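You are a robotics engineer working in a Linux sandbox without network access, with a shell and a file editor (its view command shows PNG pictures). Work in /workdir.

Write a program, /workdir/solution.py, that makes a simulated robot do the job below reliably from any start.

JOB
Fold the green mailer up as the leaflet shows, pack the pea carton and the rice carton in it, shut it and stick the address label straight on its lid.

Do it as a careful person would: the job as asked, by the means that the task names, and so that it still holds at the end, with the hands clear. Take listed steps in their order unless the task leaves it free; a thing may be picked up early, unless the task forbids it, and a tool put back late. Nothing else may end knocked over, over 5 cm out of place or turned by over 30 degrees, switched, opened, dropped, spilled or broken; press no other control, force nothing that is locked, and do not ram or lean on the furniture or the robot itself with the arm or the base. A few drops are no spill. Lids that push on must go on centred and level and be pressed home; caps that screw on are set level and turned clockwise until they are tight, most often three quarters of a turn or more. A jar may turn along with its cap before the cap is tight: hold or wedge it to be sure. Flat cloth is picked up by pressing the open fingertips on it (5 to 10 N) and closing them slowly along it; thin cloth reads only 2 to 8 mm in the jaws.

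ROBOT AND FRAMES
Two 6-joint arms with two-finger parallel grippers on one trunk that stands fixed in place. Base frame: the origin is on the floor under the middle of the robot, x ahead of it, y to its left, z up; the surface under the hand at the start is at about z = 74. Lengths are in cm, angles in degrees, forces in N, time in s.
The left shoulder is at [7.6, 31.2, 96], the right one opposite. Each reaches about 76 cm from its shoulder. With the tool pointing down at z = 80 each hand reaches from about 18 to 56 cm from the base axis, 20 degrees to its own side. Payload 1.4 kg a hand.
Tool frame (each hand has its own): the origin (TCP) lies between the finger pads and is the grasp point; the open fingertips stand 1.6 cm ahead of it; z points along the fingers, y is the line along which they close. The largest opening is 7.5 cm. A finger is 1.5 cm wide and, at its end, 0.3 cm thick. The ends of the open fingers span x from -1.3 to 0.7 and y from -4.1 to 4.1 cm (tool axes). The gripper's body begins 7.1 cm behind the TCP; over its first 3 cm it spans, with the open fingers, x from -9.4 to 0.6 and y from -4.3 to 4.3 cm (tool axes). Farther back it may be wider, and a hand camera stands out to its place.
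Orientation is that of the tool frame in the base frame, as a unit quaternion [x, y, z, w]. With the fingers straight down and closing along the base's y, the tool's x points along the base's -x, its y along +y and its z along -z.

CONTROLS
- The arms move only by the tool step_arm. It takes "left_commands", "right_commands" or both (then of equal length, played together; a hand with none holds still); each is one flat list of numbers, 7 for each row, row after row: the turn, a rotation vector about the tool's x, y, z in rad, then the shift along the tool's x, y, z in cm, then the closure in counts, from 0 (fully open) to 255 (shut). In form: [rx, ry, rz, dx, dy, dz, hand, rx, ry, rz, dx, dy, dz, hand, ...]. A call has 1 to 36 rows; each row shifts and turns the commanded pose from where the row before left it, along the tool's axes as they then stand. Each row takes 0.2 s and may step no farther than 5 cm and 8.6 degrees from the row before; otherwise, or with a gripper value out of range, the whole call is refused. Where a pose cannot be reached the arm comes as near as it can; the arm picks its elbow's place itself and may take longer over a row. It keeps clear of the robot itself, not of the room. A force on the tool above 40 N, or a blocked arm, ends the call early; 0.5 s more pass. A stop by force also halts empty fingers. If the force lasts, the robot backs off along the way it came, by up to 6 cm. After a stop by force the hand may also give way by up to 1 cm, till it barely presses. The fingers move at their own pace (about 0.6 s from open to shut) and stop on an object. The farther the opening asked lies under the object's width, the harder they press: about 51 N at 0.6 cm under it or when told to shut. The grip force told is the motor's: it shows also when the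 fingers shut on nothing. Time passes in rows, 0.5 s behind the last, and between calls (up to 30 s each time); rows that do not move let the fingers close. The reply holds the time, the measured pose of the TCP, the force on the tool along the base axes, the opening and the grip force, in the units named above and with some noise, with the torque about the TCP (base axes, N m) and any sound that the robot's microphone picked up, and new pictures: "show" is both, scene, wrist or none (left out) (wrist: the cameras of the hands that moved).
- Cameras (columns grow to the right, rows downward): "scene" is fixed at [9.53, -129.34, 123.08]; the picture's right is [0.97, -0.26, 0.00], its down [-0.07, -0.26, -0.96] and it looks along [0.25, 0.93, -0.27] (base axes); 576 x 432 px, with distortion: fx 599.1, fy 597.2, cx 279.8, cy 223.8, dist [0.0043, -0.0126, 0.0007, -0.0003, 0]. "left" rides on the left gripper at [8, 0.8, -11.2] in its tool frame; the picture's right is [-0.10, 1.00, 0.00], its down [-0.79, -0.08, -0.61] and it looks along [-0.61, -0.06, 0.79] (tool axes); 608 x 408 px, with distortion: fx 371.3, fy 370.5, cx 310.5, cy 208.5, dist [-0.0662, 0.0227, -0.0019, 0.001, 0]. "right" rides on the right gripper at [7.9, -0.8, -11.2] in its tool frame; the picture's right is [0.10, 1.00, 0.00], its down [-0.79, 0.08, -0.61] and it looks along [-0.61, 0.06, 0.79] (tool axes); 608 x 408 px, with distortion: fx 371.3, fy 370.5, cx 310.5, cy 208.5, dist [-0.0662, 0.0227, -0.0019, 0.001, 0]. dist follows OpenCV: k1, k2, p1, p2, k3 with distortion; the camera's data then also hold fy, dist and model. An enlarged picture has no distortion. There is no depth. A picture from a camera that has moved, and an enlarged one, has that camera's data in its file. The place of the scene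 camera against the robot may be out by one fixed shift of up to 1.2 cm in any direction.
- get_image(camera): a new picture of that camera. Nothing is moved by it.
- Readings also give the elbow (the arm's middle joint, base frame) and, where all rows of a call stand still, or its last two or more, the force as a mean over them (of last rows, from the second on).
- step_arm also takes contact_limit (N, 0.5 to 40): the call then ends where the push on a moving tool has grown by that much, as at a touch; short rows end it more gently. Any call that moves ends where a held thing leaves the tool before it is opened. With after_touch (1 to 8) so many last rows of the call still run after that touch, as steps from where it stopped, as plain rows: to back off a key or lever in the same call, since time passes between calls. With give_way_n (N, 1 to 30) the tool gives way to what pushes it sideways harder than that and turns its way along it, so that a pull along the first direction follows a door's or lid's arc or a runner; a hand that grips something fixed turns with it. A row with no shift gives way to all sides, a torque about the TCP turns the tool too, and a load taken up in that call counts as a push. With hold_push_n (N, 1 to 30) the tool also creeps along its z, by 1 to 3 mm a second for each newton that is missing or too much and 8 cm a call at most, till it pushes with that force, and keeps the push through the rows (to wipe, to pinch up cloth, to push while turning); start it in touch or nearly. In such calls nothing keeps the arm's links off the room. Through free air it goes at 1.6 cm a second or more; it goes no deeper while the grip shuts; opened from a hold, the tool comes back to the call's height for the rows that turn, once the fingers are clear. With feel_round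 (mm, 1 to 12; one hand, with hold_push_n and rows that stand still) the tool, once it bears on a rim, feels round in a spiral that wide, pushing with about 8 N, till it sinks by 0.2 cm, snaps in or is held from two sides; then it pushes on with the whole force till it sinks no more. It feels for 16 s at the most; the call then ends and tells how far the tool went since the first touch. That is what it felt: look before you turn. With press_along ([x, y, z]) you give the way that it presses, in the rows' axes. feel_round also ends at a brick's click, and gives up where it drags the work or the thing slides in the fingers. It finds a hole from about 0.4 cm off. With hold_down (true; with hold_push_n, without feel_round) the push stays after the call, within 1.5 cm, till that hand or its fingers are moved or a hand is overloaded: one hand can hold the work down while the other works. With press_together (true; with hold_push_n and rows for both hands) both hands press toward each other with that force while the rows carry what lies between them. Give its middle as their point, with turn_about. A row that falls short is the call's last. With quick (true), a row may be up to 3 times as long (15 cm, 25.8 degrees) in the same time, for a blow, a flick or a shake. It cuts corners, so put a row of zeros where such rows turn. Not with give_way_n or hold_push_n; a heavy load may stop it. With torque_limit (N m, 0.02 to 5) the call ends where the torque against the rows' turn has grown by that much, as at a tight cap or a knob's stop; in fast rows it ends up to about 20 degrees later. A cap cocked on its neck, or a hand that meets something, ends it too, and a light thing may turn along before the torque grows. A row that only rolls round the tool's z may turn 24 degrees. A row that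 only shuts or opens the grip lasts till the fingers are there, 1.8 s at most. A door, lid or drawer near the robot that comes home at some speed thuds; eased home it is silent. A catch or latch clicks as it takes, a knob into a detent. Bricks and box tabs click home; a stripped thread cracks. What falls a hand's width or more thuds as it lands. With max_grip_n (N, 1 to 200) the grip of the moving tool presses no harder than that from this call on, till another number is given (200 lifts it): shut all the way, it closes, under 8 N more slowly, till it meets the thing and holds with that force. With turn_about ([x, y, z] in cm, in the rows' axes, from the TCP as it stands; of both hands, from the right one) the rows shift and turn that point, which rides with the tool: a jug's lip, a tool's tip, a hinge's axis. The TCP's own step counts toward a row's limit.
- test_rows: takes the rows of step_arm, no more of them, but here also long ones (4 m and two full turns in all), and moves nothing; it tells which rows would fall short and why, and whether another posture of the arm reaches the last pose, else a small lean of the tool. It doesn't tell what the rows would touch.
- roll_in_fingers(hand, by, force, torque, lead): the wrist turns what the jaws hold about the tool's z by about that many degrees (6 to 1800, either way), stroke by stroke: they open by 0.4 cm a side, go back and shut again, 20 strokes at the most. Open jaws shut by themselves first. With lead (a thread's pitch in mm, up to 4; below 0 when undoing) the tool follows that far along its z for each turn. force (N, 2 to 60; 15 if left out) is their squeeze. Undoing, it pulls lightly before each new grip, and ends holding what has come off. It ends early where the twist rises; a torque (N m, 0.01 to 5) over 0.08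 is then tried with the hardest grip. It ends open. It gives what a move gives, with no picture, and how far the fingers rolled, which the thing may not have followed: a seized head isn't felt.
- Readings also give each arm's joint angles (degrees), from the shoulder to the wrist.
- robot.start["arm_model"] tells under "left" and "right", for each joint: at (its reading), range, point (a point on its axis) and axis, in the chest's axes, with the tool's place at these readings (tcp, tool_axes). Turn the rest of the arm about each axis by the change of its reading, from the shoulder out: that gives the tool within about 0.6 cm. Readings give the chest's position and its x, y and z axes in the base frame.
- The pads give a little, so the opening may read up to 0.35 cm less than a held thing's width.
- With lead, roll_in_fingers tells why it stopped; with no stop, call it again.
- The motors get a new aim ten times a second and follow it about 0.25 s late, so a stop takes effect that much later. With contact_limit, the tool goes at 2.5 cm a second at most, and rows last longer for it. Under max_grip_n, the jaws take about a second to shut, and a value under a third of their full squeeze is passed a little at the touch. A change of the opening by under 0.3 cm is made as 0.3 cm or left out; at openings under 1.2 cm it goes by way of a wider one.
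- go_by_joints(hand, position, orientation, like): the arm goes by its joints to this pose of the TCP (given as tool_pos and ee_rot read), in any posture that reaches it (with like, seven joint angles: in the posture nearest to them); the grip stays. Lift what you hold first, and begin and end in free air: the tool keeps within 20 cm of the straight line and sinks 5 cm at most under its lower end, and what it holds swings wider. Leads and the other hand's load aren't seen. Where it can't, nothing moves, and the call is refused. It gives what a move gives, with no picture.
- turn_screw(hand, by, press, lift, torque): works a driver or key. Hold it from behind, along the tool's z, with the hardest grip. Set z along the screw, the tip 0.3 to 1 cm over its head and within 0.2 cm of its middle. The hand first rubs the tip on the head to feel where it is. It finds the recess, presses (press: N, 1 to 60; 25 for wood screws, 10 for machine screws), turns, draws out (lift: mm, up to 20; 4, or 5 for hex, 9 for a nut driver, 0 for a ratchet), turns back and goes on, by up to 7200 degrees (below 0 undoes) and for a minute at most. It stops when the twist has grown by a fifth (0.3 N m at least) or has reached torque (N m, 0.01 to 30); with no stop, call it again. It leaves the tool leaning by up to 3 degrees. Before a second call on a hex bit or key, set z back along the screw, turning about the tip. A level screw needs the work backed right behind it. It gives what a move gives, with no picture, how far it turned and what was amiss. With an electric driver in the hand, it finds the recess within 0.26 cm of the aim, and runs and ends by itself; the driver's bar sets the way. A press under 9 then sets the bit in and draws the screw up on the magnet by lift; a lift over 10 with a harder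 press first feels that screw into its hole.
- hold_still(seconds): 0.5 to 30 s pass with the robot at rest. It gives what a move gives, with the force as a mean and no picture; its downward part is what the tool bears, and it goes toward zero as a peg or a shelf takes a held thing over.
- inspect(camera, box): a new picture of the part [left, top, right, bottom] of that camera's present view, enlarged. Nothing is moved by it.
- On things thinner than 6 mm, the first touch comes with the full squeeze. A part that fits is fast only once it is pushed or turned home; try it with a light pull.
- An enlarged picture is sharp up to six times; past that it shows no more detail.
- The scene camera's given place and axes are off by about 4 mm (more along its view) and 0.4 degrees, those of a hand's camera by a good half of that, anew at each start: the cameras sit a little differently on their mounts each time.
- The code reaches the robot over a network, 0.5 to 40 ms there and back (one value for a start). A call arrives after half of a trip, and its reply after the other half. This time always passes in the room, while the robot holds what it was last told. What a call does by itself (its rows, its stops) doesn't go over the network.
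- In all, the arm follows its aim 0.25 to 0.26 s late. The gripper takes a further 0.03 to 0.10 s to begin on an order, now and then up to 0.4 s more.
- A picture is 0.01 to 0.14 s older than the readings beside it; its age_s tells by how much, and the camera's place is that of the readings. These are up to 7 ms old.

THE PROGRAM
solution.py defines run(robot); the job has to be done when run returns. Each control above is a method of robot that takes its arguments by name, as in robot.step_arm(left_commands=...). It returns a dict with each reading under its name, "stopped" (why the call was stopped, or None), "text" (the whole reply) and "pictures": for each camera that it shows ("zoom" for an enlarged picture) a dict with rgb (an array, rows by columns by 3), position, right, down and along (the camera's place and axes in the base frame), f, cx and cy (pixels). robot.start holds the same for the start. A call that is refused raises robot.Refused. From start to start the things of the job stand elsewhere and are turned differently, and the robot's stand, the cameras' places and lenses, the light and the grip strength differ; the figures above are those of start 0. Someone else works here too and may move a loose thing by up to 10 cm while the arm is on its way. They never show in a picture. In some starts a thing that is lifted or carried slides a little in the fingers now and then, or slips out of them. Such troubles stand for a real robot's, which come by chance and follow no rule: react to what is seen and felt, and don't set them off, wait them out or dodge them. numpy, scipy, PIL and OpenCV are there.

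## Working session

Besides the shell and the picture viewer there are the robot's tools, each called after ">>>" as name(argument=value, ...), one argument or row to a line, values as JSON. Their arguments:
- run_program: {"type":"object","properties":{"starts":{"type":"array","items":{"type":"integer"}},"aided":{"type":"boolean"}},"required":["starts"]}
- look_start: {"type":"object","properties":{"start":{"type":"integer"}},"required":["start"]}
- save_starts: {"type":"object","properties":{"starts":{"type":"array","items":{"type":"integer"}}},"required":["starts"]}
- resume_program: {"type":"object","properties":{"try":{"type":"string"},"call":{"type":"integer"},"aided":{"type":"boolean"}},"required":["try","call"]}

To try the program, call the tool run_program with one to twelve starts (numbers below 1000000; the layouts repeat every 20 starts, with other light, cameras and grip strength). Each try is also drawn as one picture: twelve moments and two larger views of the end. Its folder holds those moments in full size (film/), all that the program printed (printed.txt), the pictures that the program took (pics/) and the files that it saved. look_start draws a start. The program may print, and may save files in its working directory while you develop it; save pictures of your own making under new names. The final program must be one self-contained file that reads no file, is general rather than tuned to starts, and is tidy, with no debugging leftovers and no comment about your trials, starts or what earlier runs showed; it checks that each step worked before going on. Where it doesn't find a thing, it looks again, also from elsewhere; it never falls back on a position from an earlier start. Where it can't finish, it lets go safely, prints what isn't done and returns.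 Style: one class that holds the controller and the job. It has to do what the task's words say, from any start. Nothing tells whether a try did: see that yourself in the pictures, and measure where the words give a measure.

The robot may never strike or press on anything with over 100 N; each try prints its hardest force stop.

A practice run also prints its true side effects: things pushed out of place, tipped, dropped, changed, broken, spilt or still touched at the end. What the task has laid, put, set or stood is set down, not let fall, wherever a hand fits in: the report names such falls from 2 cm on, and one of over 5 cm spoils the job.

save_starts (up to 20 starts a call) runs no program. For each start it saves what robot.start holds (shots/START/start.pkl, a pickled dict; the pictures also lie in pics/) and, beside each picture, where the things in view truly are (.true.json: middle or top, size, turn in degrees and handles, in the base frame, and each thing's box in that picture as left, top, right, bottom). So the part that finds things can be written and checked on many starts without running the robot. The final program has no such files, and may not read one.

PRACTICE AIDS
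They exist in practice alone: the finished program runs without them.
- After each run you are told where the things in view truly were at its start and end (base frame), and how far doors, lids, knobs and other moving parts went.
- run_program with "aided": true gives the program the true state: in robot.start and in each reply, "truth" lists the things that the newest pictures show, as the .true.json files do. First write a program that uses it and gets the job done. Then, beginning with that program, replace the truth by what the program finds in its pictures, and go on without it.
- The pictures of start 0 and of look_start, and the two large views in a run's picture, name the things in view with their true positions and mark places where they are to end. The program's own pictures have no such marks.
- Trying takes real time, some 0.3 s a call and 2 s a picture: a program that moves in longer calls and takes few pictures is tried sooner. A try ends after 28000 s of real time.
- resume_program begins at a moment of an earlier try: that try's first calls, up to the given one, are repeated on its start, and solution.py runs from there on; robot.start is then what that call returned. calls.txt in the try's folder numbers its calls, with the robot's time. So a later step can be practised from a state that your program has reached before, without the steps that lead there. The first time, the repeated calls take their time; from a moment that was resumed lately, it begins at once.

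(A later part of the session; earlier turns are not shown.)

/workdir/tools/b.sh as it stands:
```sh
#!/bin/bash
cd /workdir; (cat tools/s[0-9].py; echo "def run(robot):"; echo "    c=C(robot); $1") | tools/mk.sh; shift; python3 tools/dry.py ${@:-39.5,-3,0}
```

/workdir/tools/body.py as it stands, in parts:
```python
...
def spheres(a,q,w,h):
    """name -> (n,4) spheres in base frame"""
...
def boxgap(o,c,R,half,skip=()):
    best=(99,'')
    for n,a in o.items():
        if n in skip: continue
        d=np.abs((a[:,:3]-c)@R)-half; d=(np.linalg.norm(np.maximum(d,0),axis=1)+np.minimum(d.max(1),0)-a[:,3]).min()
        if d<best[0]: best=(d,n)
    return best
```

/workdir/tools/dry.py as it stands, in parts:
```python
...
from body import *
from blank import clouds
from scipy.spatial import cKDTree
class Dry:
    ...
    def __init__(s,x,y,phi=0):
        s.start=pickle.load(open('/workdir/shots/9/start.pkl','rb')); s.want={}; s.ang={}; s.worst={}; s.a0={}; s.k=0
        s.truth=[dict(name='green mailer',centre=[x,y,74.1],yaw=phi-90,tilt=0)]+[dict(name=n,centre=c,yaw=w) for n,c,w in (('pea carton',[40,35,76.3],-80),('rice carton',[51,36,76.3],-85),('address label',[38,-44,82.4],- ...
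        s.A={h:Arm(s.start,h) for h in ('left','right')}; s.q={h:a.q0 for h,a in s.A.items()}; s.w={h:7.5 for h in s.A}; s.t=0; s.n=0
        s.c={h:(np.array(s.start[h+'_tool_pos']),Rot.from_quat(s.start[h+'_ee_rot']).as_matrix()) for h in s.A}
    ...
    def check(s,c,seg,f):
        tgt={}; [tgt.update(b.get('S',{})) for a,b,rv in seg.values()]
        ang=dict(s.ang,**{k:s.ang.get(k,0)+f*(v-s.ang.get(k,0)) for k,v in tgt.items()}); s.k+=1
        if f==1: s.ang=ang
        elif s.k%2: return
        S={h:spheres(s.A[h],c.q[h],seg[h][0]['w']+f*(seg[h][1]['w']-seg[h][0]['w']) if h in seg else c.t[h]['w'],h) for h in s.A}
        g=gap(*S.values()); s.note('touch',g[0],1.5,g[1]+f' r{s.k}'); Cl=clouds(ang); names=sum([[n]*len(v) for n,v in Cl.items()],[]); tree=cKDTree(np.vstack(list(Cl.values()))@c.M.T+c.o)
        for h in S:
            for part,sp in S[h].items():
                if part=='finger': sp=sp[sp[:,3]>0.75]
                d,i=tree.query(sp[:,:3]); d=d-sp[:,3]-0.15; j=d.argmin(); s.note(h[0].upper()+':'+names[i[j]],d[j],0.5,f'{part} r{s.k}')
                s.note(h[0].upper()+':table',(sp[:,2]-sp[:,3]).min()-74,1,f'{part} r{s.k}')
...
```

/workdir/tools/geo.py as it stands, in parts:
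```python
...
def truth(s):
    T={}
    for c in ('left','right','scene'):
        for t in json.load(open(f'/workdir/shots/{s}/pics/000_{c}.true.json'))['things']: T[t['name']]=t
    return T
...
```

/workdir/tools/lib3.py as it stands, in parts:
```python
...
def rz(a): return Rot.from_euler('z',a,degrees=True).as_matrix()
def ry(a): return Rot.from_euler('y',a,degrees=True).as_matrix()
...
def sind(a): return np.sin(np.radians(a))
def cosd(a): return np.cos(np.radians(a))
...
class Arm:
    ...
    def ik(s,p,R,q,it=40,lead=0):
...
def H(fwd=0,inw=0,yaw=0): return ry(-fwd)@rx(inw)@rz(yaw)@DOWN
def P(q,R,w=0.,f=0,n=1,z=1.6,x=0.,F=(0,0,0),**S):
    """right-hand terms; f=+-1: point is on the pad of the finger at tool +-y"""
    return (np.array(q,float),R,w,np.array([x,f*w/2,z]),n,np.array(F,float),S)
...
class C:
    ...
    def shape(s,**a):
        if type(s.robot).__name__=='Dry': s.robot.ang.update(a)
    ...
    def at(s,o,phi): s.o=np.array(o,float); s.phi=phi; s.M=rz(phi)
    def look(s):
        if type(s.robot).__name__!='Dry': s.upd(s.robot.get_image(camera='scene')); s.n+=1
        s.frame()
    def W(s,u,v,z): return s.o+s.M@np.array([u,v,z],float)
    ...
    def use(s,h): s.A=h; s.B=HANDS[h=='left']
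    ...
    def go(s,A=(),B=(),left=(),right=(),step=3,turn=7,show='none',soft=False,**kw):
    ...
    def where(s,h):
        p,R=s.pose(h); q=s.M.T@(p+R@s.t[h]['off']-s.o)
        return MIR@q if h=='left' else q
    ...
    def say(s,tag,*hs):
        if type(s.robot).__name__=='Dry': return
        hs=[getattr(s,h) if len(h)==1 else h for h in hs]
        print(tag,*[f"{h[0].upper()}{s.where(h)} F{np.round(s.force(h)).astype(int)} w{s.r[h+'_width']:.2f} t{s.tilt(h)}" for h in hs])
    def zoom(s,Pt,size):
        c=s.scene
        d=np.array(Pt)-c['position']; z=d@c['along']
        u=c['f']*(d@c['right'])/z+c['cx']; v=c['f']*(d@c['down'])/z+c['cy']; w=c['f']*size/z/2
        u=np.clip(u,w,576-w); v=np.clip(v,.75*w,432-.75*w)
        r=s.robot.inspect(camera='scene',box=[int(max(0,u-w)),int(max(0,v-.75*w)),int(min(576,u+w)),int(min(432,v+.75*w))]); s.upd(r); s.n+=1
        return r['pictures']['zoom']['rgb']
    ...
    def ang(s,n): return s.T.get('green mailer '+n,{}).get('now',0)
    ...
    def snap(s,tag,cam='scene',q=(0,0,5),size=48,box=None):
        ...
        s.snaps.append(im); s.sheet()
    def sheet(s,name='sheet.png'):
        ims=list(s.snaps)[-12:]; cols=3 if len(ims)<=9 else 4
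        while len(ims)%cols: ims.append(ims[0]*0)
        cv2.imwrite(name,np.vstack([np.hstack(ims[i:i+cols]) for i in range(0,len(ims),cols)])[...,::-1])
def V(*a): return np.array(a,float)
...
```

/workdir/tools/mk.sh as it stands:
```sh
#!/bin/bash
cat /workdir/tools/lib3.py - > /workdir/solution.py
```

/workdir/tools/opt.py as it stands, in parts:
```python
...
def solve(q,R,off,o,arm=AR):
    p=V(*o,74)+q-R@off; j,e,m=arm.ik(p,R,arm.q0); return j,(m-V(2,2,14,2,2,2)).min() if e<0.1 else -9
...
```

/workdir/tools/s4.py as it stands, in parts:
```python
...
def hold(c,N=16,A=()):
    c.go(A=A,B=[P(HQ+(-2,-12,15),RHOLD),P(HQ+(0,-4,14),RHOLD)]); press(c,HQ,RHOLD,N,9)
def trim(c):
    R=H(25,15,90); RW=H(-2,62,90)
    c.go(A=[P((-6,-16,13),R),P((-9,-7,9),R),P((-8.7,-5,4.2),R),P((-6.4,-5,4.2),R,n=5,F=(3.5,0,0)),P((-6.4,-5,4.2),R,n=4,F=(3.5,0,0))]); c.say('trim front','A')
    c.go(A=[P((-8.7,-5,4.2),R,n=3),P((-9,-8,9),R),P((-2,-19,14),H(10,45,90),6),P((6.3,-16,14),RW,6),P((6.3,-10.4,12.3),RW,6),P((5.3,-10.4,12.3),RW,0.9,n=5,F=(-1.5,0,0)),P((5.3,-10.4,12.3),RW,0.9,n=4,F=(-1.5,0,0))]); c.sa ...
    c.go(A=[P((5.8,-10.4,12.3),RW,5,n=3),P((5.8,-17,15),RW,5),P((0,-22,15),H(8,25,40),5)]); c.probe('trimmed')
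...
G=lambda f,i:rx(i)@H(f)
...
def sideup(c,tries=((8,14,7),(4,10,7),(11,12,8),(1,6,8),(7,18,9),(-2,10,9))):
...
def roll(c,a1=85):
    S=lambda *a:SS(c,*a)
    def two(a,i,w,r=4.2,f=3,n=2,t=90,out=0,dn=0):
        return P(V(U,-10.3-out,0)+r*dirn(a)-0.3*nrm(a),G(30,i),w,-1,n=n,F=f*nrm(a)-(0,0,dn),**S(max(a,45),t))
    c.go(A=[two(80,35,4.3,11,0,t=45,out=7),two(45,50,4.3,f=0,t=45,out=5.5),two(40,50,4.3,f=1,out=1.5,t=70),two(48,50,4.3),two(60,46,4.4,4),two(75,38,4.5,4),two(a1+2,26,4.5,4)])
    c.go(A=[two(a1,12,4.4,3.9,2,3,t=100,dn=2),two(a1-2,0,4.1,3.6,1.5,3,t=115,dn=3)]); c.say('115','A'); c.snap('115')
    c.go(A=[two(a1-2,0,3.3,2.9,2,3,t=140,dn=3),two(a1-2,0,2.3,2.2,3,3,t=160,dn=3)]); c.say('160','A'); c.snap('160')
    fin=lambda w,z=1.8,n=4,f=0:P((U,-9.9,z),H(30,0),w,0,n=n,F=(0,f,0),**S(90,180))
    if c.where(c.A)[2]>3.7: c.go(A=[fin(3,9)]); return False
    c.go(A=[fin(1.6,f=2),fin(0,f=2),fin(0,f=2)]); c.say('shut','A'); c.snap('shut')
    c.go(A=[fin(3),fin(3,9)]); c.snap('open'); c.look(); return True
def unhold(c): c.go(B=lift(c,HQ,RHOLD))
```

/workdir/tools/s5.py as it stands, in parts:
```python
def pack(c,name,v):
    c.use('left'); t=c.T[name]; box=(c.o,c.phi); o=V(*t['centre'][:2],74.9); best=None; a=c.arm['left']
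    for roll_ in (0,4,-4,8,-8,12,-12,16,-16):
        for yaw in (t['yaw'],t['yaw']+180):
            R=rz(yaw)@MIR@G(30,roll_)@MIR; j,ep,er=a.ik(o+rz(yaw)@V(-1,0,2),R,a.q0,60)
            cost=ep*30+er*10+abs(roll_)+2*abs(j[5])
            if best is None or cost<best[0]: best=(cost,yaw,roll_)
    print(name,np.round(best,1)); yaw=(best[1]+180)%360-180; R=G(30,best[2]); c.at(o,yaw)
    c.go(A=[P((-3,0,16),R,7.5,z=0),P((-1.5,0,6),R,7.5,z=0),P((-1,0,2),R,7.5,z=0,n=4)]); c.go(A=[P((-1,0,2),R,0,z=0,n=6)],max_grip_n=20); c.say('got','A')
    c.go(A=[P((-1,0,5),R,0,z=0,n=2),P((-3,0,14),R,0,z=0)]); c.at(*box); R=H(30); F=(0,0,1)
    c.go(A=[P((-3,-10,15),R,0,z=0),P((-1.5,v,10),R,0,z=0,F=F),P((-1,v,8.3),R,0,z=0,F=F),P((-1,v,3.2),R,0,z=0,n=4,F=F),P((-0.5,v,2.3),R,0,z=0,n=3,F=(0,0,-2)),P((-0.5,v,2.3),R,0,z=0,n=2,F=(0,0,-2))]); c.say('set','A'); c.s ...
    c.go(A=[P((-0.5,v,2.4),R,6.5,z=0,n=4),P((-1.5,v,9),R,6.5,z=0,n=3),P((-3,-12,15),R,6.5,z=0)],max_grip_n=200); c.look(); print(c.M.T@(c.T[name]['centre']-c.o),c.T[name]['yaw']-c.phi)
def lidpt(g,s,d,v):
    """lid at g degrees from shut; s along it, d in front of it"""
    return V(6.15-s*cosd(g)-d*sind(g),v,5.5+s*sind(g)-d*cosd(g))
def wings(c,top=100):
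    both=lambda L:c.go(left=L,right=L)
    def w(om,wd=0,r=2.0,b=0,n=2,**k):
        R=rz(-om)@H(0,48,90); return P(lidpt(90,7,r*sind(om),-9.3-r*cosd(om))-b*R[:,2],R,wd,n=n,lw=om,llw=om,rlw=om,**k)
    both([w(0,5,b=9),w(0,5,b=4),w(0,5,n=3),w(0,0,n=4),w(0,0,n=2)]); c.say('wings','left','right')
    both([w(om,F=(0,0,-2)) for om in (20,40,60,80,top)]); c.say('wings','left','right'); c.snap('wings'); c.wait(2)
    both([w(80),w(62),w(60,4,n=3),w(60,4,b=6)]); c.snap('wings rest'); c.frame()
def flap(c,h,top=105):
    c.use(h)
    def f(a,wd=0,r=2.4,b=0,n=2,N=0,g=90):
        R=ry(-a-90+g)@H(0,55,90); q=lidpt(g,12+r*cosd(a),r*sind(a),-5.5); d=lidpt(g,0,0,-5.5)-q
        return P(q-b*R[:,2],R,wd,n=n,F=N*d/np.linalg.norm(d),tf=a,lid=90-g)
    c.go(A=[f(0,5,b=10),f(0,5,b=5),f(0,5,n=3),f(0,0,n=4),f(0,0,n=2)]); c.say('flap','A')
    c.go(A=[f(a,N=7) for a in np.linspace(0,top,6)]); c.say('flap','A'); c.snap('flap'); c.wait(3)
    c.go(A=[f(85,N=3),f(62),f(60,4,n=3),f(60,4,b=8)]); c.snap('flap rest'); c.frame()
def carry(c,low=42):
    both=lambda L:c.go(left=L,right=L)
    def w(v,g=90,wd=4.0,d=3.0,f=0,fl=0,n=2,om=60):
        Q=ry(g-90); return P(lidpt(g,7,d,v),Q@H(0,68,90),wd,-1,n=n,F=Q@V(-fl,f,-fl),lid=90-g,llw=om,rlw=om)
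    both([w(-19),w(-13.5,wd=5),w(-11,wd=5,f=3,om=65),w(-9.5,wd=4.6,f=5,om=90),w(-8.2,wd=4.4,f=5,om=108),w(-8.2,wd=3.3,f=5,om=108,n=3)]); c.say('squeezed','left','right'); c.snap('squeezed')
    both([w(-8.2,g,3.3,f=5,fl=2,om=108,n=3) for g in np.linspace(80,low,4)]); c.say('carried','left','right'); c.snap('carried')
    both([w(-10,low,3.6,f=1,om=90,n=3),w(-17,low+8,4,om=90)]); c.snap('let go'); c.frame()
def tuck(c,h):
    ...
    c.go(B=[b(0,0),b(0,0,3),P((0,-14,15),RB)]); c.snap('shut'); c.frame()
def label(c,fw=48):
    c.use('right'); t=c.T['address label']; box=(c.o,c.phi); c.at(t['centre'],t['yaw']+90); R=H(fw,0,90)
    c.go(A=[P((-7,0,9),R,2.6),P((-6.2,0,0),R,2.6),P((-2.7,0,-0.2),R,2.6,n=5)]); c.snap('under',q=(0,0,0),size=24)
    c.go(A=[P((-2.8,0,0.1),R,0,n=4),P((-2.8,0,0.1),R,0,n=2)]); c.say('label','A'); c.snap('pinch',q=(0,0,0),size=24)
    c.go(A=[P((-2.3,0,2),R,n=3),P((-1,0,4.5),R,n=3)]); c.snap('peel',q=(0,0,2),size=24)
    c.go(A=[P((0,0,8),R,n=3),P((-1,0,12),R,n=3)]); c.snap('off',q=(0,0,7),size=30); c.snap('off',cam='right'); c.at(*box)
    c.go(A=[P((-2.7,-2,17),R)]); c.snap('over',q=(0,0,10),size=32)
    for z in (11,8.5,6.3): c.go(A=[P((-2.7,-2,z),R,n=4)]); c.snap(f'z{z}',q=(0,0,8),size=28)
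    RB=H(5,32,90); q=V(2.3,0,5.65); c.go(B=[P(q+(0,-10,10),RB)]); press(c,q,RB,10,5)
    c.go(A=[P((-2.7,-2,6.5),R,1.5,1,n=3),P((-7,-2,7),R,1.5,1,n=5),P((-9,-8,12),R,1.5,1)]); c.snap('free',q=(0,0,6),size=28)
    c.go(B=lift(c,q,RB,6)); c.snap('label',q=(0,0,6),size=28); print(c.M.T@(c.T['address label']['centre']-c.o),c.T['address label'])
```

```bash
cd /workdir && python3 - <<'EOF'
p='/workdir/tools/s5.py'; t=open(p).read()
t=t.replace("R=ry(-a-90+g)@H(0,55,90)","R=ry(-a-90+g)@H(0,70,90)").replace("r*sind(a),-5.5); d=lidpt(g,0,0,-5.5)-q","r*sind(a),-6.2); d=lidpt(g,0,0,-6.2)-q")
t=t.replace("""c.at(t['centre'],t['yaw']+90); R=H(fw,0,90)""","""c.at(t['centre'],t['yaw']+90); a=c.arm['right']
    def fits(p,R): j,ep,er=a.ik(p-1.6*R[:,2],R,a.q0,60,0); return ep<0.15 and er<1 and abs(j[5])<1.95
    fw,inw,yaw=next((f,i,y) for f in (45,35,25,15) for i in (0,15,-15,30,-30,45) for y in (90,-90) if fits(c.W(-6,0,0),c.M@H(f,i,y)) and fits(c.W(-2,0,4),c.M@H(f,i,y)) and fits(box[0]+V(-2.7,-2,6),rz(box[1])@H(40,i,y)))
    print('label grip',fw,inw,yaw); R=H(fw,inw,yaw); lo=-1 if yaw<0 else 1""")
t=t.replace("c.go(A=[P((-7,0,9),R,2.6),P((-6.2,0,0),R,2.6),P((-2.7,0,-0.2),R,2.6,n=5)])","c.go(A=[P((-6,0,9),R,3,lo),P((-6.5,0,-0.6),R,3,lo),P((-4.4,0,-1),R,3,lo,n=4)])")
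t=t.replace("c.go(A=[P((-2.8,0,0.1),R,0,n=4),P((-2.8,0,0.1),R,0,n=2)])","c.go(A=[P((-3.6,0,-0.3),R,2,lo,n=3),P((-3.0,0,0.2),R,0,n=4),P((-3.0,0,0.2),R,0,n=2)])")
t=t.replace("c.at(*box)\n    c.go(A=[P((-2.7,-2,17),R)])","c.at(*box); R=H(40,inw,yaw)\n    if not lay: return\n    c.go(A=[P((-2.7,-2,17),R)])").replace("def label(c,fw=48)","def label(c,lay=True)").replace("R,1.5,1","R,1.5,lo")
t+='''def park(c):
    L=[P((-3,-21,17),H(10,22,70),0)]; c.go(left=L,right=L)
'''
open(p,'w').write(t)
EOF
cat > /tmp/body.txt <<'EOF'
c.use('right'); c.shape(bw=88,fw=88,fe=90,be=90,row=55,rwt=55); hold(c); trim(c); ok=roll(c)
    if not ok: trim(c); ok=roll(c,80)
    unhold(c); park(c)
    if not ok: return label(c,False)
    c.use('left'); hold(c); sideup(c); ok=roll(c)
    if not ok: trim(c); ok=roll(c,80)
    unhold(c); park(c); c.sheet('a.png'); c.snaps=[]; c.shape(bw=90,fw=90,row=90,rwt=90,riw=90,low=90,lwt=90,liw=90); pack(c,'pea carton',3.9); pack(c,'rice carton',-3.9)
    if not ok: return label(c,False)
    wings(c); c.sheet('b.png'); park(c); flap(c,'left'); carry(c); c.sheet('b.png'); print(c.most)
EOF
tools/b.sh "$(cat /tmp/body.txt); tuck(c,'right'); park(c); label(c)" 41.2,-2.4,-2 2>&1 | cut -c1-250; tools/b.sh "$(cat /tmp/body.txt)" >/dev/null
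```

```text
== 41.2,-2.4,-2
  call 4/29: touch 1.3 body-finger r29
-- 115 -- 160   call 10/12: R:rwt 0.4 finger r12
-- shut -- open lift 8 14 7 [ -1.  -21.5  -0. ] [-0.   1.1  3.7] True
-- 115 -- 160   call 28/12: L:lwt 0.4 finger r10
-- shut -- open Traceback (most recent call last):
  File "/workdir/tools/dry.py", line 51, in <module>
    print('==',a); d=Dry(*map(float,a.split(','))); m.run(d); print('t',round(d.t))
                                                    ~~~~~^^^
  File "/workdir/solution.py", line 413, in run
    unhold(c); park(c); c.sheet('a.png'); c.snaps=[]; c.shape(bw=90,fw=90,row=90,rwt=90,riw=90,low=90,lwt=90,liw=90); pack(c,'pea carton',3.9); pack(c,'rice carton',-3.9)
                        ~~~~~~~^^^^^^^^^
  File "/workdir/solution.py", line 165, in sheet
    cv2.imwrite(name,np.vstack([np.hstack(ims[i:i+cols]) for i in range(0,len(ims),cols)])[...,::-1])
                     ~~~~~~~~~^^^^^^^^^^^^^^^^^^^^^^^^^^^^^^^^^^^^^^^^^^^^^^^^^^^^^^^^^^^^
    return _nx.concatenate(arrs, 0, dtype=dtype, casting=casting)
           ~~~~~~~~~~~~~~~^^^^^^^^^^^^^^^^^^^^^^^^^^^^^^^^^^^^^^^
ValueError: need at least one array to concatenateTraceback (most recent call last):
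  File "/workdir/tools/dry.py", line 51, in <module>
    print('==',a); d=Dry(*map(float,a.split(','))); m.run(d); print('t',round(d.t))
                                                    ~~~~~^^^
  File "/workdir/solution.py", line 413, in run
    unhold(c); park(c); c.sheet('a.png'); c.snaps=[]; c.shape(bw=90,fw=90,row=90,rwt=90,riw=90,low=90,lwt=90,liw=90); pack(c,'pea carton',3.9); pack(c,'rice carton',-3.9)
                        ~~~~~~~^^^^^^^^^
  File "/workdir/solution.py", line 165, in sheet
    cv2.imwrite(name,np.vstack([np.hstack(ims[i:i+cols]) for i in range(0,len(ims),cols)])[...,::-1])
                     ~~~~~~~~~^^^^^^^^^^^^^^^^^^^^^^^^^^^^^^^^^^^^^^^^^^^^^^^^^^^^^^^^^^^^
    return _nx.concatenate(arrs, 0, dtype=dtype, casting=casting)
           ~~~~~~~~~~~~~~~^^^^^^^^^^^^^^^^^^^^^^^^^^^^^^^^^^^^^^^
ValueError: need at least one array to concatenate
```

```bash
cd /workdir && python3 - <<'EOF'
p='/workdir/tools/lib3.py'; t=open(p).read()
t=t.replace("""    def sheet(s,name='sheet.png'):
        ims=list(s.snaps)[-12:];""","""    def sheet(s):
        k=(len(s.snaps)-1)//12; name=f'sheet{k}.png'; ims=list(s.snaps)[12*k:];""")
open(p,'w').write(t)
t=open('/tmp/body.txt').read().replace("c.sheet('a.png'); c.snaps=[]; ","").replace("c.sheet('b.png'); ","").replace("print(c.most)","tuck(c,'right'); park(c); label(c); print(c.most)")
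open('/tmp/body.txt','w').write(t)
EOF
tools/b.sh "$(cat /tmp/body.txt)" 41.2,-2.4,-2 2>&1 | cut -c1-250
```

```text
== 41.2,-2.4,-2
  call 4/29: touch 1.3 body-finger r29
-- 115 -- 160   call 10/12: R:rwt 0.4 finger r12
-- shut -- open lift 8 14 7 [ -1.  -21.5  -0. ] [-0.   1.1  3.7] True
-- 115 -- 160   call 28/12: L:lwt 0.4 finger r10
-- shut -- open pea carton [  3.5 -80.    0. ]
  call 32/15: L:tf -0.8 finger r4
-- set [-2.5 37.3  2.3] -78.0
rice carton [ 3.6 95.   0. ]
-- set [ 8.5 38.7  2.3] -83.0
  call 43/15: arms 2.6 m5-m5 r14
-- wings -- wings rest    short left 0.1cm 6deg
  call 47/18: L:llw 0.2 finger r18
-- flap    short left 0.0cm 3deg
  call 48/13: left joint 1.0 j4 r1
-- flap rest -- squeezed -- carried   call 51/6: right speed -24.6 j4 r5; left speed -18.8 j4 r5
-- let go -- low -- pushed -- in -- home -- shut label grip 45 45 -90
   short right 0.1cm 6deg
  call 60/28: R:fw -0.7 finger r22; R:row -1.8 wrist r28; R:riw -1.5 body r26; R:tf -1.5 body r28; R:rlw -0.9 finger r28
-- under   call 61/9: R:base -0.9 finger r2; R:riw -1.5 body r2; R:row -2.0 wrist r3; R:rlw -0.9 finger r3; R:tf -1.0 finger r8
-- pinch   call 62/6: R:lid -1.3 body r2; R:row -2.0 wrist r2; R:fw -0.9 finger r3; R:riw -1.4 body r3; R:rwt -2.0 wrist r3; R:tf -1.5 body r4; R:rlw -0.7 finger r6; R:rfe -1.2 body r6
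-- peel    short right 0.1cm 6deg
  call 63/6: R:lid -0.8 finger r2; R:row -0.9 body r2; R:rwt 0.2 body r3
-- off -- off -- over -- z11 -- z8.5   call 67/4: R:row -0.5 finger r4
-- z6.3   call 68/5: R:row -0.5 finger r2
  call 69/5: R:row -0.5 finger r2
  call 70/8: R:row -0.5 finger r2
  call 71/11: R:row -0.6 finger r3; R:riw -0.7 finger r4
-- free -- label [ -1.7 -41.7   8.4] {'name': 'address label', 'centre': [38, -44, 82.4], 'yaw': -80}
[10.2 18.2]
t 205
```

```bash
cd /workdir && sed -i 's/for f in (45,35,25,15) for i in (0,15,-15,30,-30,45) for y in (90,-90) if fits/for f in (40,30,22,15) for i in (0,12,-12,22,-22) for y in (90,-90) if fits/; s/L=\[P((-3,-21,17),H(10,22,70),0)\]/L=[P((-4,-24,17),H(10,18,70),0)]/' tools/s5.py && python3 - <<'EOF'
p='/workdir/tools/dry.py'; t=open(p).read()
t=t.replace("@c.M.T+c.o)","@rz(s.truth[0]['yaw']+90).T+s.truth[0]['centre']-[0,0,0.1])").replace("from blank import clouds","from blank import clouds\nfrom lib3 import rz")
open(p,'w').write(t)
EOF
tools/b.sh "$(cat /tmp/body.txt)" 41.2,-2.4,-2 2>&1 | cut -c1-250 | tail -12
```

```text
-- flap rest -- squeezed -- carried   call 51/6: right speed -24.6 j4 r5; left speed -18.8 j4 r5
-- let go -- low -- pushed -- in -- home -- shut Traceback (most recent call last):
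  File "/workdir/tools/dry.py", line 52, in <module>
    print('==',a); d=Dry(*map(float,a.split(','))); m.run(d); print('t',round(d.t))
                                                    ~~~~~^^^
  File "/workdir/solution.py", line 415, in run
    wings(c); park(c); flap(c,'left'); carry(c); tuck(c,'right'); park(c); label(c); print(c.most)
                                                                           ~~~~~^^^
  File "/workdir/solution.py", line 392, in label
    fw,inw,yaw=next((f,i,y) for f in (40,30,22,15) for i in (0,12,-12,22,-22) for y in (90,-90) if fits(c.W(-6,0,0),c.M@H(f,i,y)) and fits(c.W(-2,0,4),c.M@H(f,i,y)) and fits(box[0]+V(-2.7,-2,6),rz(box[1])@H(40,i,y)))
               ~~~~^^^^^^^^^^^^^^^^^^^^^^^^^^^^^^^^^^^^^^^^^^^^^^^^^^^^^^^^^^^^^^^^^^^^^^^^^^^^^^^^^^^^^^^^^^^^^^^^^^^^^^^^^^^^^^^^^^^^^^^^^^^^^^^^^^^^^^^^^^^^^^^^^^^^^^^^^^^^^^^^^^^^^^^^^^^^^^^^^^^^^^^^^^^^^^^^^^^^^
StopIteration
```

```bash
cd /workdir && cat > /tmp/a.py <<'EOF'
import sys; sys.path.insert(0,'/workdir/tools')
from opt import *
LB=[(37,-44,-67),(47,-54,-76),(44,-46,-83),(37,-48,-98),(41,-31,-94),(35,-33,-98),(29,-31,-91),(34,-53,-65),(48,-40,-85),(32,-35,-71),(32,-37,-79)]
seeds=[AR.q0]+[AR.q0+np.radians(d) for d in ((-60,-20,20,-40,40,0),(20,-20,20,-40,-40,0))]
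def ok(p,R):
    best=(-99,'')
    for q0 in seeds:
        j,e,m=AR.ik(p-1.6*R[:,2],R,q0,50); m=m-V(2,2,10,2,2,2)
        if e>0.1: continue
        g=boxgap(spheres(AR,j,2.6,'right'),np.array([5,0,82.5]),np.eye(3),np.array([12,45,2.5]),('upper','fore'))[0]
        best=max(best,min((m.min(),str(m.argmin()+1)),(3*(g-1),'p')))
        if best[0]>0: break
    return '.' if best[0]>0 else best[1] or 'x'
for yaw in (90,-90):
  for inw in (-90,-70,-50,-25,0,25,50,70,90):
    s=''
    for fw in (15,30,45,60,80):
        s+=' '+''.join(ok(V(x,y,82.4)+rz(w+90)@V(-3.5,0,0),rz(w+90)@H(fw,inw,yaw)) for x,y,w in LB)+'/'+''.join(ok(V(x-2.7,y-2,80.2),H(fw,inw,yaw)) for x,y in ((38.5,-10),(41,-2),(38.5,4)))
    print(f'{yaw:3d} {inw:3d}',s)
EOF
time python3 /tmp/a.py
```

```text
 90 -90  564444444../xxx 464444444../xxx 464444444.4/xxx 444444444p4/xxx 444444444p4/xxx
 90 -70  66.....6.../xxx 46.....4.../xxx 46.....4.../xxx 44.....4.p./xxx 444444p4.pp/xxx
 90 -50  66.....6.../4xx 36.....6.3./.xx 4......6.33/.xx 4.....p4.x3/.xx 4444.pp4444/4xx
 90 -25  66.....6.../..4 66.....6.33/... 66.3..p6.xx/... x..3.3p6.xx/... 444444p44xx/...
 90   0  666....6.6./... 666...36.66/... 666..3x6.6x/... 66633xx6.xx/... 6.4444x44xx/ppp
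 90  25  6666...6666/... 6666..36666/... 666633x6666/... 66663xx5666/3.. 44664xx54x4/44p
 90  50  6x666666666/... 6x666666666/... 6x666664666/3.. 6x466664664/44. 454446xx4p4/444
 90  70  6x66666x666/... 6x66666x666/... xx45444x666/... 4xx5444xx46/444 4x4x44px544/444
 90  90  xxx5555xx66/544 xxx5556xx66/544 xxx5456xx44/564 xxxx44pxx44/454 xxx444px544/554
-90 -90  44466664566/xxx 44446664566/xxx 444646645xx/xxx 444444p4444/xxx 444444p444p/xxx
-90 -70  3...6663..6/6xx 3...6664.66/6xx 4...6664.36/6xx 444.xxx4.x6/xxx 44454.444x6/555
-90 -50  ....666..../66x 3...666..33/666 3..3666..xx/666 4.43666..xx/66x 44446xx44xx/455
-90 -25  .........../666 ......3..33/666 ...3.3x..xx/666 ...33xxp.xx/666 44444xxp444/666
-90   0  .........../666 ......3..../666 ....33x..../666 ....3xx...3/366 p.p44xx.4pp/44p
-90  25  .x........./.66 .........../..6 ......p..../3.6 .....3p4.../4.. 44.p44p4.pp/444
-90  50  4x4....x4../..6 4x4....x.../..6 4x4...px.../... 4x4...px.../444 4x44.ppx.4p/444
-90  70  xxx4...xx44/.66 xxx4...xx44/..6 xxx4...xx44/..6 xxx4..pxx44/.44 xxx444pxx44/444
-90  90  xxxx444xx44/566 xxxx444xx44/566 xxxx444xx44/566 xxxx444xx44/544 xxxx444xx44/x44
real	0m10.717s
user	0m10.747s
sys	0m0.047s
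```

```bash
cd /workdir && sed -i 's/for f in (40,30,22,15) for i in (0,12,-12,22,-22) for y in (90,-90) if fits/for f in (30,22,15) for k in (0,12,24,32,38) for i,y in ((-k,90),(k,-90)) if fits/; s/H(40,i,y)/H(30,i,y)/; s/R=H(40,inw,yaw)/R=H(30,inw,yaw)/; s/abs(j\[5\])<1.95/abs(j[5])<1.99/; s/for z in (11,8.5,6.3)/for z in (13,10,7)/; s/P((-2.7,-2,6.5),R,1.5,lo,n=3),P((-7,-2,7)/P((-2.7,-2,7),R,1.5,lo,n=3),P((-7,-2,7.5)/' tools/s5.py && tools/b.sh "$(cat /tmp/body.txt)" 41.2,-2.4,-2 2>&1 | cut -c1-250 | tail -8
```

```text
-- z10 -- z7   call 68/6: touch 0.4 body-m4 r4
  call 69/5: touch -0.9 body-body r5; arms 0.8 fore-m4 r4
  call 70/8: touch -0.9 body-body r2; arms -2.3 fore-m4 r7
  call 71/11: touch -1.4 fore-m4 r3; arms -3.5 fore-m4 r2
-- free   call 72/5: arms 2.9 fore-m5 r0
-- label [ -1.7 -41.7   8.4] {'name': 'address label', 'centre': [38, -44, 82.4], 'yaw': -80}
[10.2 18.2]
t 203
```

```bash
cd /workdir && sed -i 's/RB=H(5,32,90); q=V(2.3,0,5.65)/RB=H(-3,52,90); q=V(2.5,-1,5.65)/' tools/s5.py && tools/b.sh "$(cat /tmp/body.txt)" 41.2,-2.4,-2 2>&1 | cut -c1-250 | tail -6
```

```text
-- z10 -- z7   call 69/5: touch -0.5 body-body r5; arms 2.1 fore-m4 r4
  call 70/8: touch -0.5 body-body r2; arms 0.9 fore-m4 r7
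  call 71/11: touch -0.9 body-body r3; arms -0.2 fore-m5 r2
-- free -- label [ -1.7 -41.7   8.4] {'name': 'address label', 'centre': [38, -44, 82.4], 'yaw': -80}
[10.2 18.2]
t 203
```

```bash
cd /workdir && sed -i 's/for k in (0,12,24,32,38) for i,y in ((-k,90),(k,-90)) if fits/for i,y in ((0,90),(0,-90),(12,-90),(-10,90),(24,-90),(32,-90),(40,-90)) if fits/; s/RB=H(-3,52,90)/RB=H(0,42,90)/' tools/s5.py && tools/b.sh "$(cat /tmp/body.txt)" 41.2,-2.4,-2 2>&1 | cut -c1-250 | tail -8
```

```text
-- off -- off -- over -- z13 -- z10   call 67/4: R:row 0.2 finger r4
-- z7   call 68/5: R:row 0.2 finger r2
  call 69/5: R:row 0.2 finger r2
  call 70/8: R:row 0.2 finger r2
  call 71/11: R:row 0.2 finger r2; R:rwt 0.5 finger r6
-- free -- label [ -1.7 -41.7   8.4] {'name': 'address label', 'centre': [38, -44, 82.4], 'yaw': -80}
[10.2 18.2]
t 205
```

>>> resume_program(
  try="050_start0",
  call=159,
  aided=true,
)

```text
start 0: the program crashed; ended at 381 s after 32 calls; force stops 0; side effects: none; picture: runs/051_start0/film.png
truly, at the start (base frame, cm): green mailer middle [42.0, -0.3, 74.1], turned -75.0 degrees; pea carton middle [38.1, 30.7, 76.3], turned -78.0 degrees; green mailer inside top [42.4, -0.2, 74.3], turned -75.0 degrees; rice carton middle [49.0, 32.3, 76.3], turned -85.0 degrees; address label middle [36.8, -44.4, 82.4], turned -67.0 degrees; green mailer right front ear middle [36.9, -14.8, 74.1], turned to -0.0 degrees (shut 90.0, open 0.0); green mailer front wall middle [33.5, -2.6, 74.1], turned to 0.0 degrees (shut 90.0, open 0.0); green mailer right outer wall middle [45.4, -12.8, 74.1], turned to 0.0 degrees (shut 90.0, open 0.0); green mailer right wall top middle [46.2, -15.7, 74.1], turned to 0.0 degrees (shut 90.0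, open 0.0); green mailer right inner wall middle [46.9, -18.5, 74.1], turned to 0.0 degrees (shut 90.0, open 0.0); green mailer left front ear middle [30.3, 9.7, 74.1], turned to -0.0 degrees (shut 90.0, open 0.0); green mailer right back ear middle [53.7, -10.3, 74.1], turned to 0.0 degrees (shut 90.0, open 0.0); green mailer back wall middle [50.5, 2.0, 74.1], turned to -0.0 degrees (shut 90.0, open 0.0); green mailer left outer wall middle [38.6, 12.3, 74.1], turned to 0.0 degrees (shut 90.0, open 0.0); parcel goods board middle [43.6, 31.5, 75.9], turned -81.0 degrees; green mailer left wall top middle [37.8, 15.2, 74.1], turned to 0.0 degrees (shut 90.0, open 0.0)
truly, at the end (base frame, cm): green mailer middle [41.4, -2.3, 74.1], turned -92.0 degrees; pea carton middle [38.1, 30.7, 76.3], turned -78.0 degrees; green mailer inside top [41.8, -2.3, 74.3], turned -92.0 degrees; rice carton middle [49.0, 32.3, 76.3], turned -85.0 degrees; address label middle [36.8, -44.4, 82.4], turned -67.0 degrees; green mailer right inner wall middle [40.9, -15.0, 81.5], turned to 2.4 degrees (shut 90.0, open 0.0); green mailer left lid wing middle [47.5, 8.7, 85.6], turned to 1.9 degrees (shut 90.0, open 0.0); green mailer right lid wing middle [46.8, -13.6, 85.6], turned to -1.2 degrees (shut 90.0, open 0.0); green mailer right wall top middle [40.9, -15.8, 78.7], turned to 52.0 degrees (shut 90.0, open 0.0); green mailer left inner wall middle [42.1, 16.6, 74.2], turned to 0.1 degrees (shut 90.0, open 0.0); green mailer left front ear middle [38.1, 7.8, 76.9], turned to 90.4 degrees (shut 90.0, open 0.0); parcel goods board middle [43.6, 31.5, 75.9], turned -81.0 degrees; green mailer right outer wall middle [40.9, -14.2, 76.2], turned to 51.7 degrees (shut 90.0, open 0.0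); green mailer left outer wall middle [41.9, 10.7, 74.2], turned to 0.5 degrees (shut 90.0, open 0.0); green mailer right front ear middle [37.4, -11.9, 76.9], turned to 93.5 degrees (shut 90.0, open 0.0); label feeder middle [40.2, -42.9, 78.6], turned -67.0 degrees
truly, parts that move: green mailer right front ear turns from 90 (shut) to 0 (open) degrees: -0 at the start, -71.1 to 157.6 on the way, 93.5 at the end; green mailer front wall turns from 90 (shut) to 0 (open) degrees: 0 at the start, 0 to 158.5 on the way, 86 at the end; green mailer right outer wall turns from 90 (shut) to 0 (open) degrees: 0 at the start, 0 to 91 on the way, 51.7 at the end; green mailer right wall top turns from 90 (shut) to 0 (open) degrees: 0 at the start, -0.2 to 90 on the way, 52 at the end; green mailer right inner wall turns from 90 (shut) to 0 (open) degrees: 0 at the start, -4.1 to 14.7 on the way, 2.4 at the end; green mailer left front ear turns from 90 (shut) to 0 (open) degrees: -0 at the start, -71.1 to 152.8 on the way, 90.4 at the end; green mailer right back ear turns from 90 (shut) to 0 (open) degrees: 0 at the start, -62.1 to 140.4 on the way, 88.3 at the end; green mailer back wall turns from 90 (shut) to 0 (open) degrees: -0 at the start, -0 to 157 on the way, 91.2 at the end
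trim front R[-4.5 -4.4  5.5] F[-1 -2  1] w0.00 t[30 16]
trim back R[  5.4 -10.3  12. ] F[ 6 -1 -1] w0.88 t[-2 62]
[12] trimmed bw=92 fw=86 lbe=88 lfe=90 rbe=88 rfe=94 row=52 rwt=52
115 R[ -0.2 -10.9   4.8] F[-4 -5 11] w4.11 t[32  0]
[15] 115 bw=91 fw=86 lbe=88 lfe=90 rbe=90 rfe=94 riw=6 row=90 rwt=85 | 41.3 -2.3 -2.0 
160 R[ -0.1 -10.9   4.7] F[-9 -4 22] w2.35 t[33 -1]
[17] 160 bw=91 fw=86 lbe=88 lfe=90 rbe=95 rfe=94 riw=7 row=91 rwt=89 | 41.3 -2.3 -2.0 
trim front R[-4.3 -4.3  5.4] F[-1  0  1] w0.00 t[30 16]
trim back R[  5.3 -10.3  12. ] F[ 6 -1 -2] w0.94 t[-3 62]
[24] trimmed bw=92 fw=86 lbe=88 lfe=90 rbe=88 rfe=94 row=52 rwt=52
115 R[ -0.4 -10.9   4.8] F[-7 -6 13] w4.15 t[32  0]
[27] 115 bw=91 fw=86 lbe=88 lfe=90 rbe=90 rfe=94 riw=6 row=90 rwt=85 | 41.3 -2.3 -2.0 
160 R[ -0.1 -11.    4.8] F[-9 -3 24] w2.35 t[33 -1]
[29] 160 bw=91 fw=86 lbe=88 lfe=90 rbe=95 rfe=94 riw=7 row=91 rwt=89 | 41.3 -2.3 -2.0 
Traceback (most recent call last):
  File "solution.py", line 410, in run
    if not ok: return label(c,False)
                      ~~~~~^^^^^^^^^
  File "solution.py", line 392, in label
    fw,inw,yaw=next((f,i,y) for f in (30,22,15) for i,y in ((0,90),(0,-90),(12,-90),(-10,90),(24,-90),(32,-90),(40,-90)) if fits(c.W(-6,0,0),c.M@H(f,i,y)) and fits(c.W(-2,0,4),c.M@H(f,i,y)) and fits(box[0]+V(-2.7,-2,6),rz(box[1])@H(30,i,y)))
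               ~~~~^^^^^^^^^^^^^^^^^^^^^^^^^^^^^^^^^^^^^^^^^^^^^^^^^^^^^^^^^^^^^^^^^^^^^^^^^^^^^^^^^^^^^^^^^^^^^^^^^^^^^^^^^^^^^^^^^^^^^^^^^^^^^^^^^^^^^^^^^^^^^^^^^^^^^^^^^^^^^^^^^^^^^^^^^^^^^^^^^^^^^^^^^^^^^^^^^^^^^^^^^^^^^^^^^^^^^^^^^^^^^^
StopIteration
```

```bash
ls /workdir/runs/051_start0
```

```text
calls.txt
film
film.png
pics
printed.txt
sheet0.png
solution.py
```

```bash
cd /workdir && python3 - <<'EOF'
p='/workdir/tools/lib3.py'; t=open(p).read()
t=t.replace("    def look(s):","""    def solve(s,h,p,R):
        a=s.arm[h]; d=p-a.pt[0]; j=np.r_[np.arctan2(d[1],d[0]),np.radians([25,85,60,90,0])]
        for _ in range(3): j,ep,er=a.ik(p,R,j,40)
        return j,ep,er
    def look(s):""")
open(p,'w').write(t)
p='/workdir/tools/s5.py'; t=open(p).read()
t=t.replace("a.ik(o+rz(yaw)@V(-1,0,2),R,a.q0,60)","c.solve('left',o+rz(yaw)@V(-1,0,2),R)").replace("a.ik(p-1.6*R[:,2],R,a.q0,60,0); return ep<0.15 and er<1 and abs(j[5])<1.99","c.solve('right',p-1.6*R[:,2],R); return ep<0.15 and er<1.5")
open(p,'w').write(t)
p='/workdir/tools/s4.py'; t=open(p).read()
t=t.replace("P((-8.7,-5,4.2),R),P((-6.4,-5,4.2),R,n=5,F=(3.5,0,0)),P((-6.4,-5,4.2),R,n=4,F=(3.5,0,0))]","P((-8.7,-5,3.2),R),P((-6.8,-5,3.2),R,n=3),P((-6.5,-5,3.2),R,n=4,F=(4.5,0,-0.5)),P((-6.5,-5,3.2),R,n=3,F=(4.5,0,-0.5))]").replace("P((-8.7,-5,4.2),R,n=3),P((-9,-8,9),R)","P((-8.7,-5,3.2),R,n=3),P((-9,-8,9),R)")
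a=t.index("    c.go(A=[two(a1,12,4.4"); b=t.index("    c.go(A=[fin(1.6,f=2)")
t=t[:a]+"""    c.go(A=[two(a1,12,4.6,4.2,2,3,t=90,dn=2),two(a1,0,4.7,4.4,2,3,t=100,dn=5)]); N=6
    for i in range(10):
        z=c.where(c.A)[2]; al=np.degrees(np.arcsin(np.clip((5.0-z)/3.8,0,1)))
        if al>50: break
        to=al+18; N=min(N+2,16) if al<15 else N
        c.go(A=[P((U,-10.6,5.4-3.8*sind(to)),G(30,0),0.9+3.8*cosd(al+8),-1,n=3,F=(0,2,-N),**S(88,90+to))]); c.say(f'{al:.0f} {N}','A'); c.snap(f'N{N}') if i%2 else c.zoom(c.W(0,-10,4),14) if type(c.robot).__name__!='Dry' else 0; print(c.ang('right inner wall'),c.ang('left inner wall'),end=' ')
    fin=lambda w,z=1.8,n=4,f=0:P((U,-9.9,z),H(30,0),w,0,n=n,F=(0,f,0),**S(90,180))
    if al<50: c.go(A=[fin(3,9)]); return False
"""+t[b:]
open(p,'w').write(t)
t=open('/tmp/body.txt').read().replace("    if not ok: trim(c); ok=roll(c,80)\n","")
open('/tmp/body.txt','w').write(t)
p='/workdir/tools/dry.py'; t=open(p).read()
t=t.replace("('address label',[38,-44,82.4],-80)","('address label',[37,-44,82.4],-67)")
open(p,'w').write(t)
EOF
tools/b.sh "$(cat /tmp/body.txt)" 41.2,-2.4,-2 2>&1 | cut -c1-250 | tail -22
```

```text
== 41.2,-2.4,-2
  call 4/31: touch 1.0 body-body r31
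0 0 -- N8 0 0 0 0 -- N8 0 0 0 0   call 14/12: R:rwt 0.4 finger r12
-- shut -- open lift 8 14 7 [ -1.  -21.5  -0. ] [-0.   1.1  3.7] True
0 0 -- N8 0 0 0 0 -- N8 0 0 0 0   call 36/12: L:lwt 0.4 finger r12
-- shut -- open pea carton [  3.4 -80.    0. ]
-- set [-2.5 37.3  2.3] -78.0
rice carton [ 3.3 95.   0. ]
-- set [ 8.5 38.7  2.3] -83.0
  call 51/15: arms 2.6 m5-m5 r14
-- wings -- wings rest    short left 0.1cm 6deg
  call 55/18: L:llw 0.2 finger r18
-- flap    short left 0.0cm 3deg
  call 56/13: left joint 1.0 j4 r1
-- flap rest -- squeezed -- carried   call 59/6: right speed -24.6 j4 r5; left speed -18.8 j4 r5
-- let go -- low -- pushed -- in -- home -- shut label grip 30 32 -90
   short right 0.1cm 4deg
-- under -- pinch -- peel    short right 0.1cm 5deg
-- off -- off -- over -- z13 -- z10 -- z7    short right 0.0cm 3deg
-- free -- label [ -2.7 -41.7   8.4] {'name': 'address label', 'centre': [37, -44, 82.4], 'yaw': -67}
[10.2 18.2]
t 213
```

>>> resume_program(
  try="050_start0",
  call=159,
  aided=true,
)

```text
start 0: the program ran to its end; ended at 379 s after 46 calls; force stops 0; side effects: parcel label is still touched; picture: runs/052_start0/film.png
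truly, at the start (base frame, cm): green mailer middle [42.0, -0.3, 74.1], turned -75.0 degrees; pea carton middle [38.1, 30.7, 76.3], turned -78.0 degrees; green mailer inside top [42.4, -0.2, 74.3], turned -75.0 degrees; rice carton middle [49.0, 32.3, 76.3], turned -85.0 degrees; address label middle [36.8, -44.4, 82.4], turned -67.0 degrees; green mailer right front ear middle [36.9, -14.8, 74.1], turned to -0.0 degrees (shut 90.0, open 0.0); green mailer front wall middle [33.5, -2.6, 74.1], turned to 0.0 degrees (shut 90.0, open 0.0); green mailer right outer wall middle [45.4, -12.8, 74.1], turned to 0.0 degrees (shut 90.0, open 0.0); green mailer right wall top middle [46.2, -15.7, 74.1], turned to 0.0 degrees (shut 90.0, open 0.0); green mailer right inner wall middle [46.9, -18.5, 74.1], turned to 0.0 degrees (shut 90.0, open 0.0); green mailer left front ear middle [30.3, 9.7, 74.1], turned to -0.0 degrees (shut 90.0, open 0.0); green mailer right back ear middle [53.7, -10.3, 74.1], turned to 0.0 degrees (shut 90.0, open 0.0); green mailer back wall middle [50.5, 2.0, 74.1], turned to -0.0 degrees (shut 90.0, open 0.0); green mailer left outer wall middle [38.6, 12.3, 74.1], turned to 0.0 degrees (shut 90.0, open 0.0); parcel goods board middle [43.6, 31.5, 75.9], turned -81.0 degrees; green mailer left wall top middle [37.8, 15.2, 74.1], turned to 0.0 degrees (shut 90.0, open 0.0)
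truly, at the end (base frame, cm): green mailer middle [41.4, -2.3, 74.1], turned -92.0 degrees; pea carton middle [38.1, 30.7, 76.3], turned -78.0 degrees; green mailer inside top [41.8, -2.3, 74.3], turned -92.0 degrees; rice carton middle [49.0, 32.3, 76.3], turned -85.0 degrees; address label middle [38.2, -44.4, 91.1], turned -71.0 degrees; label feeder middle [40.3, -43.4, 78.6], turned -63.0 degrees; green mailer left lid wing middle [47.5, 8.6, 85.6], turned to 1.9 degrees (shut 90.0, open 0.0); green mailer left inner wall middle [42.1, 16.6, 74.2], turned to 0.1 degrees (shut 90.0, open 0.0); green mailer left wall top middle [41.9, 13.7, 74.2], turned to -0.1 degrees (shut 90.0, open 0.0); parcel goods board middle [43.6, 31.5, 75.9], turned -81.0 degrees; green mailer left front ear middle [38.4, 7.8, 76.6], turned to 90.4 degrees (shut 90.0, open 0.0); green mailer left outer wall middle [41.8, 10.7, 74.2], turned to 0.5 degrees (shut 90.0, open 0.0); green mailer left back ear middle [45.1, 7.7, 76.6], turned to 88.2 degrees (shut 90.0, open 0.0); parcel label board middle [44.7, -41.1, 75.9], turned -67.0 degrees; green mailer tuck flap middle [46.8, -2.5, 93.7], turned to -0.0 degrees (shut 90.0, open 0.0); green mailer lid middle [47.1, -2.5, 85.4], turned to 1.2 degrees (shut 90.0, open 0.0)
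truly, parts that move: green mailer right front ear turns from 90 (shut) to 0 (open) degrees: -0 at the start, -0 to 93.6 on the way, 93.5 at the end; green mailer front wall turns from 90 (shut) to 0 (open) degrees: 0 at the start, 0 to 92.2 on the way, 91.9 at the end; green mailer right outer wall turns from 90 (shut) to 0 (open) degrees: 0 at the start, 0 to 90.5 on the way, 51.7 at the end; green mailer right wall top turns from 90 (shut) to 0 (open) degrees: 0 at the start, 0 to 71.1 on the way, 52.1 at the end; green mailer right inner wall turns from 90 (shut) to 0 (open) degrees: 0 at the start, 0 to 24.8 on the way, 11.7 at the end; green mailer left front ear turns from 90 (shut) to 0 (open) degrees: -0 at the start, -0 to 90.5 on the way, 90.4 at the end; green mailer right back ear turns from 90 (shut) to 0 (open) degrees: 0 at the start, 0 to 90.2 on the way, 88.2 at the end; green mailer back wall turns from 90 (shut) to 0 (open) degrees: -0 at the start, -0 to 92.2 on the way, 91.3 at the end
trim front R[-5.5 -4.7  3.7] F[-5 -2  0] w0.00 t[27 15]
trim back R[  5.3 -10.2  12.1] F[ 6 -1  0] w0.88 t[-2 62]
[12] trimmed bw=92 fw=92 lbe=88 lfe=90 rbe=88 rfe=94 row=51 rwt=52
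2 8 R[ -0.3 -11.    4.9] F[-4 -8 13] w4.74 t[31 -1]
24.7 0.1 2 10 R[ -0.3 -11.    4.8] F[ 0 -5 16] w4.74 t[31 -1]
[18] N10 bw=91 fw=92 lbe=88 lfe=90 rbe=90 rfe=94 riw=25 row=90 rwt=70 | 41.3 -2.3 -2.0 
24.7 0.1 2 12 R[ -0.3 -11.1   4.8] F[-3 -5 18] w4.74 t[32 -1]
24.5 0.1 3 14 R[ -0.4 -11.1   4.8] F[-4 -5 21] w4.74 t[32 -2]
[22] N14 bw=91 fw=92 lbe=88 lfe=90 rbe=90 rfe=94 riw=24 row=90 rwt=71 | 41.3 -2.3 -2.0 
24.4 0.1 3 16 R[ -0.4 -11.1   4.8] F[-1 -5 24] w4.74 t[32 -2]
24.4 0.1 3 16 R[ -0.4 -11.1   4.8] F[-2 -5 22] w4.74 t[32 -2]
[26] N16 bw=91 fw=92 lbe=88 lfe=90 rbe=90 rfe=94 riw=24 row=90 rwt=71 | 41.3 -2.3 -2.0 
24.4 0.1 3 16 R[ -0.4 -11.1   4.8] F[-1 -5 22] w4.74 t[32 -2]
24.4 0.1 3 16 R[ -0.4 -11.1   4.8] F[ 0 -6 23] w4.74 t[32 -2]
[30] N16 bw=91 fw=92 lbe=88 lfe=90 rbe=90 rfe=94 riw=24 row=90 rwt=71 | 41.3 -2.3 -2.0 
24.4 0.1 3 16 R[ -0.4 -11.1   4.8] F[-2 -5 23] w4.74 t[32 -2]
24.4 0.1 3 16 R[ -0.4 -11.1   4.8] F[-2 -4 22] w4.74 t[32 -2]
[34] N16 bw=91 fw=92 lbe=88 lfe=90 rbe=90 rfe=94 riw=24 row=90 rwt=71 | 41.3 -2.3 -2.0 
24.3 0.1 label grip 30 32 -90
   short right 0.1cm 4deg
[39] under bw=91 fw=92 lbe=88 lfe=90 rbe=88 rfe=94 riw=12 row=52 rwt=52 | 41.4 -2.3 -2.0 
label R[-2.8  0.1  1.5] F[-1 -3  4] w0.71 t[32 33]
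[41] pinch bw=91 fw=92 lbe=88 lfe=90 rbe=88 rfe=94 riw=12 row=52 rwt=52 | 41.4 -2.3 -2.0 
[43] peel bw=91 fw=92 lbe=88 lfe=90 rbe=88 rfe=94 riw=12 row=52 rwt=52 | 41.4 -2.3 -2.0 
   short right 0.1cm 6deg
[45] off bw=91 fw=92 lbe=88 lfe=90 rbe=88 rfe=94 riw=12 row=52 rwt=52 | 41.4 -2.3 -2.0 
[46] off bw=91 fw=92 lbe=88 lfe=90 rbe=88 rfe=94 riw=12 row=52 rwt=52 | 41.4 -2.3 -2.0
```

```bash
ls /workdir/runs/052_start0
```

```text
calls.txt
film
film.png
pics
printed.txt
sheet0.png
solution.py
```

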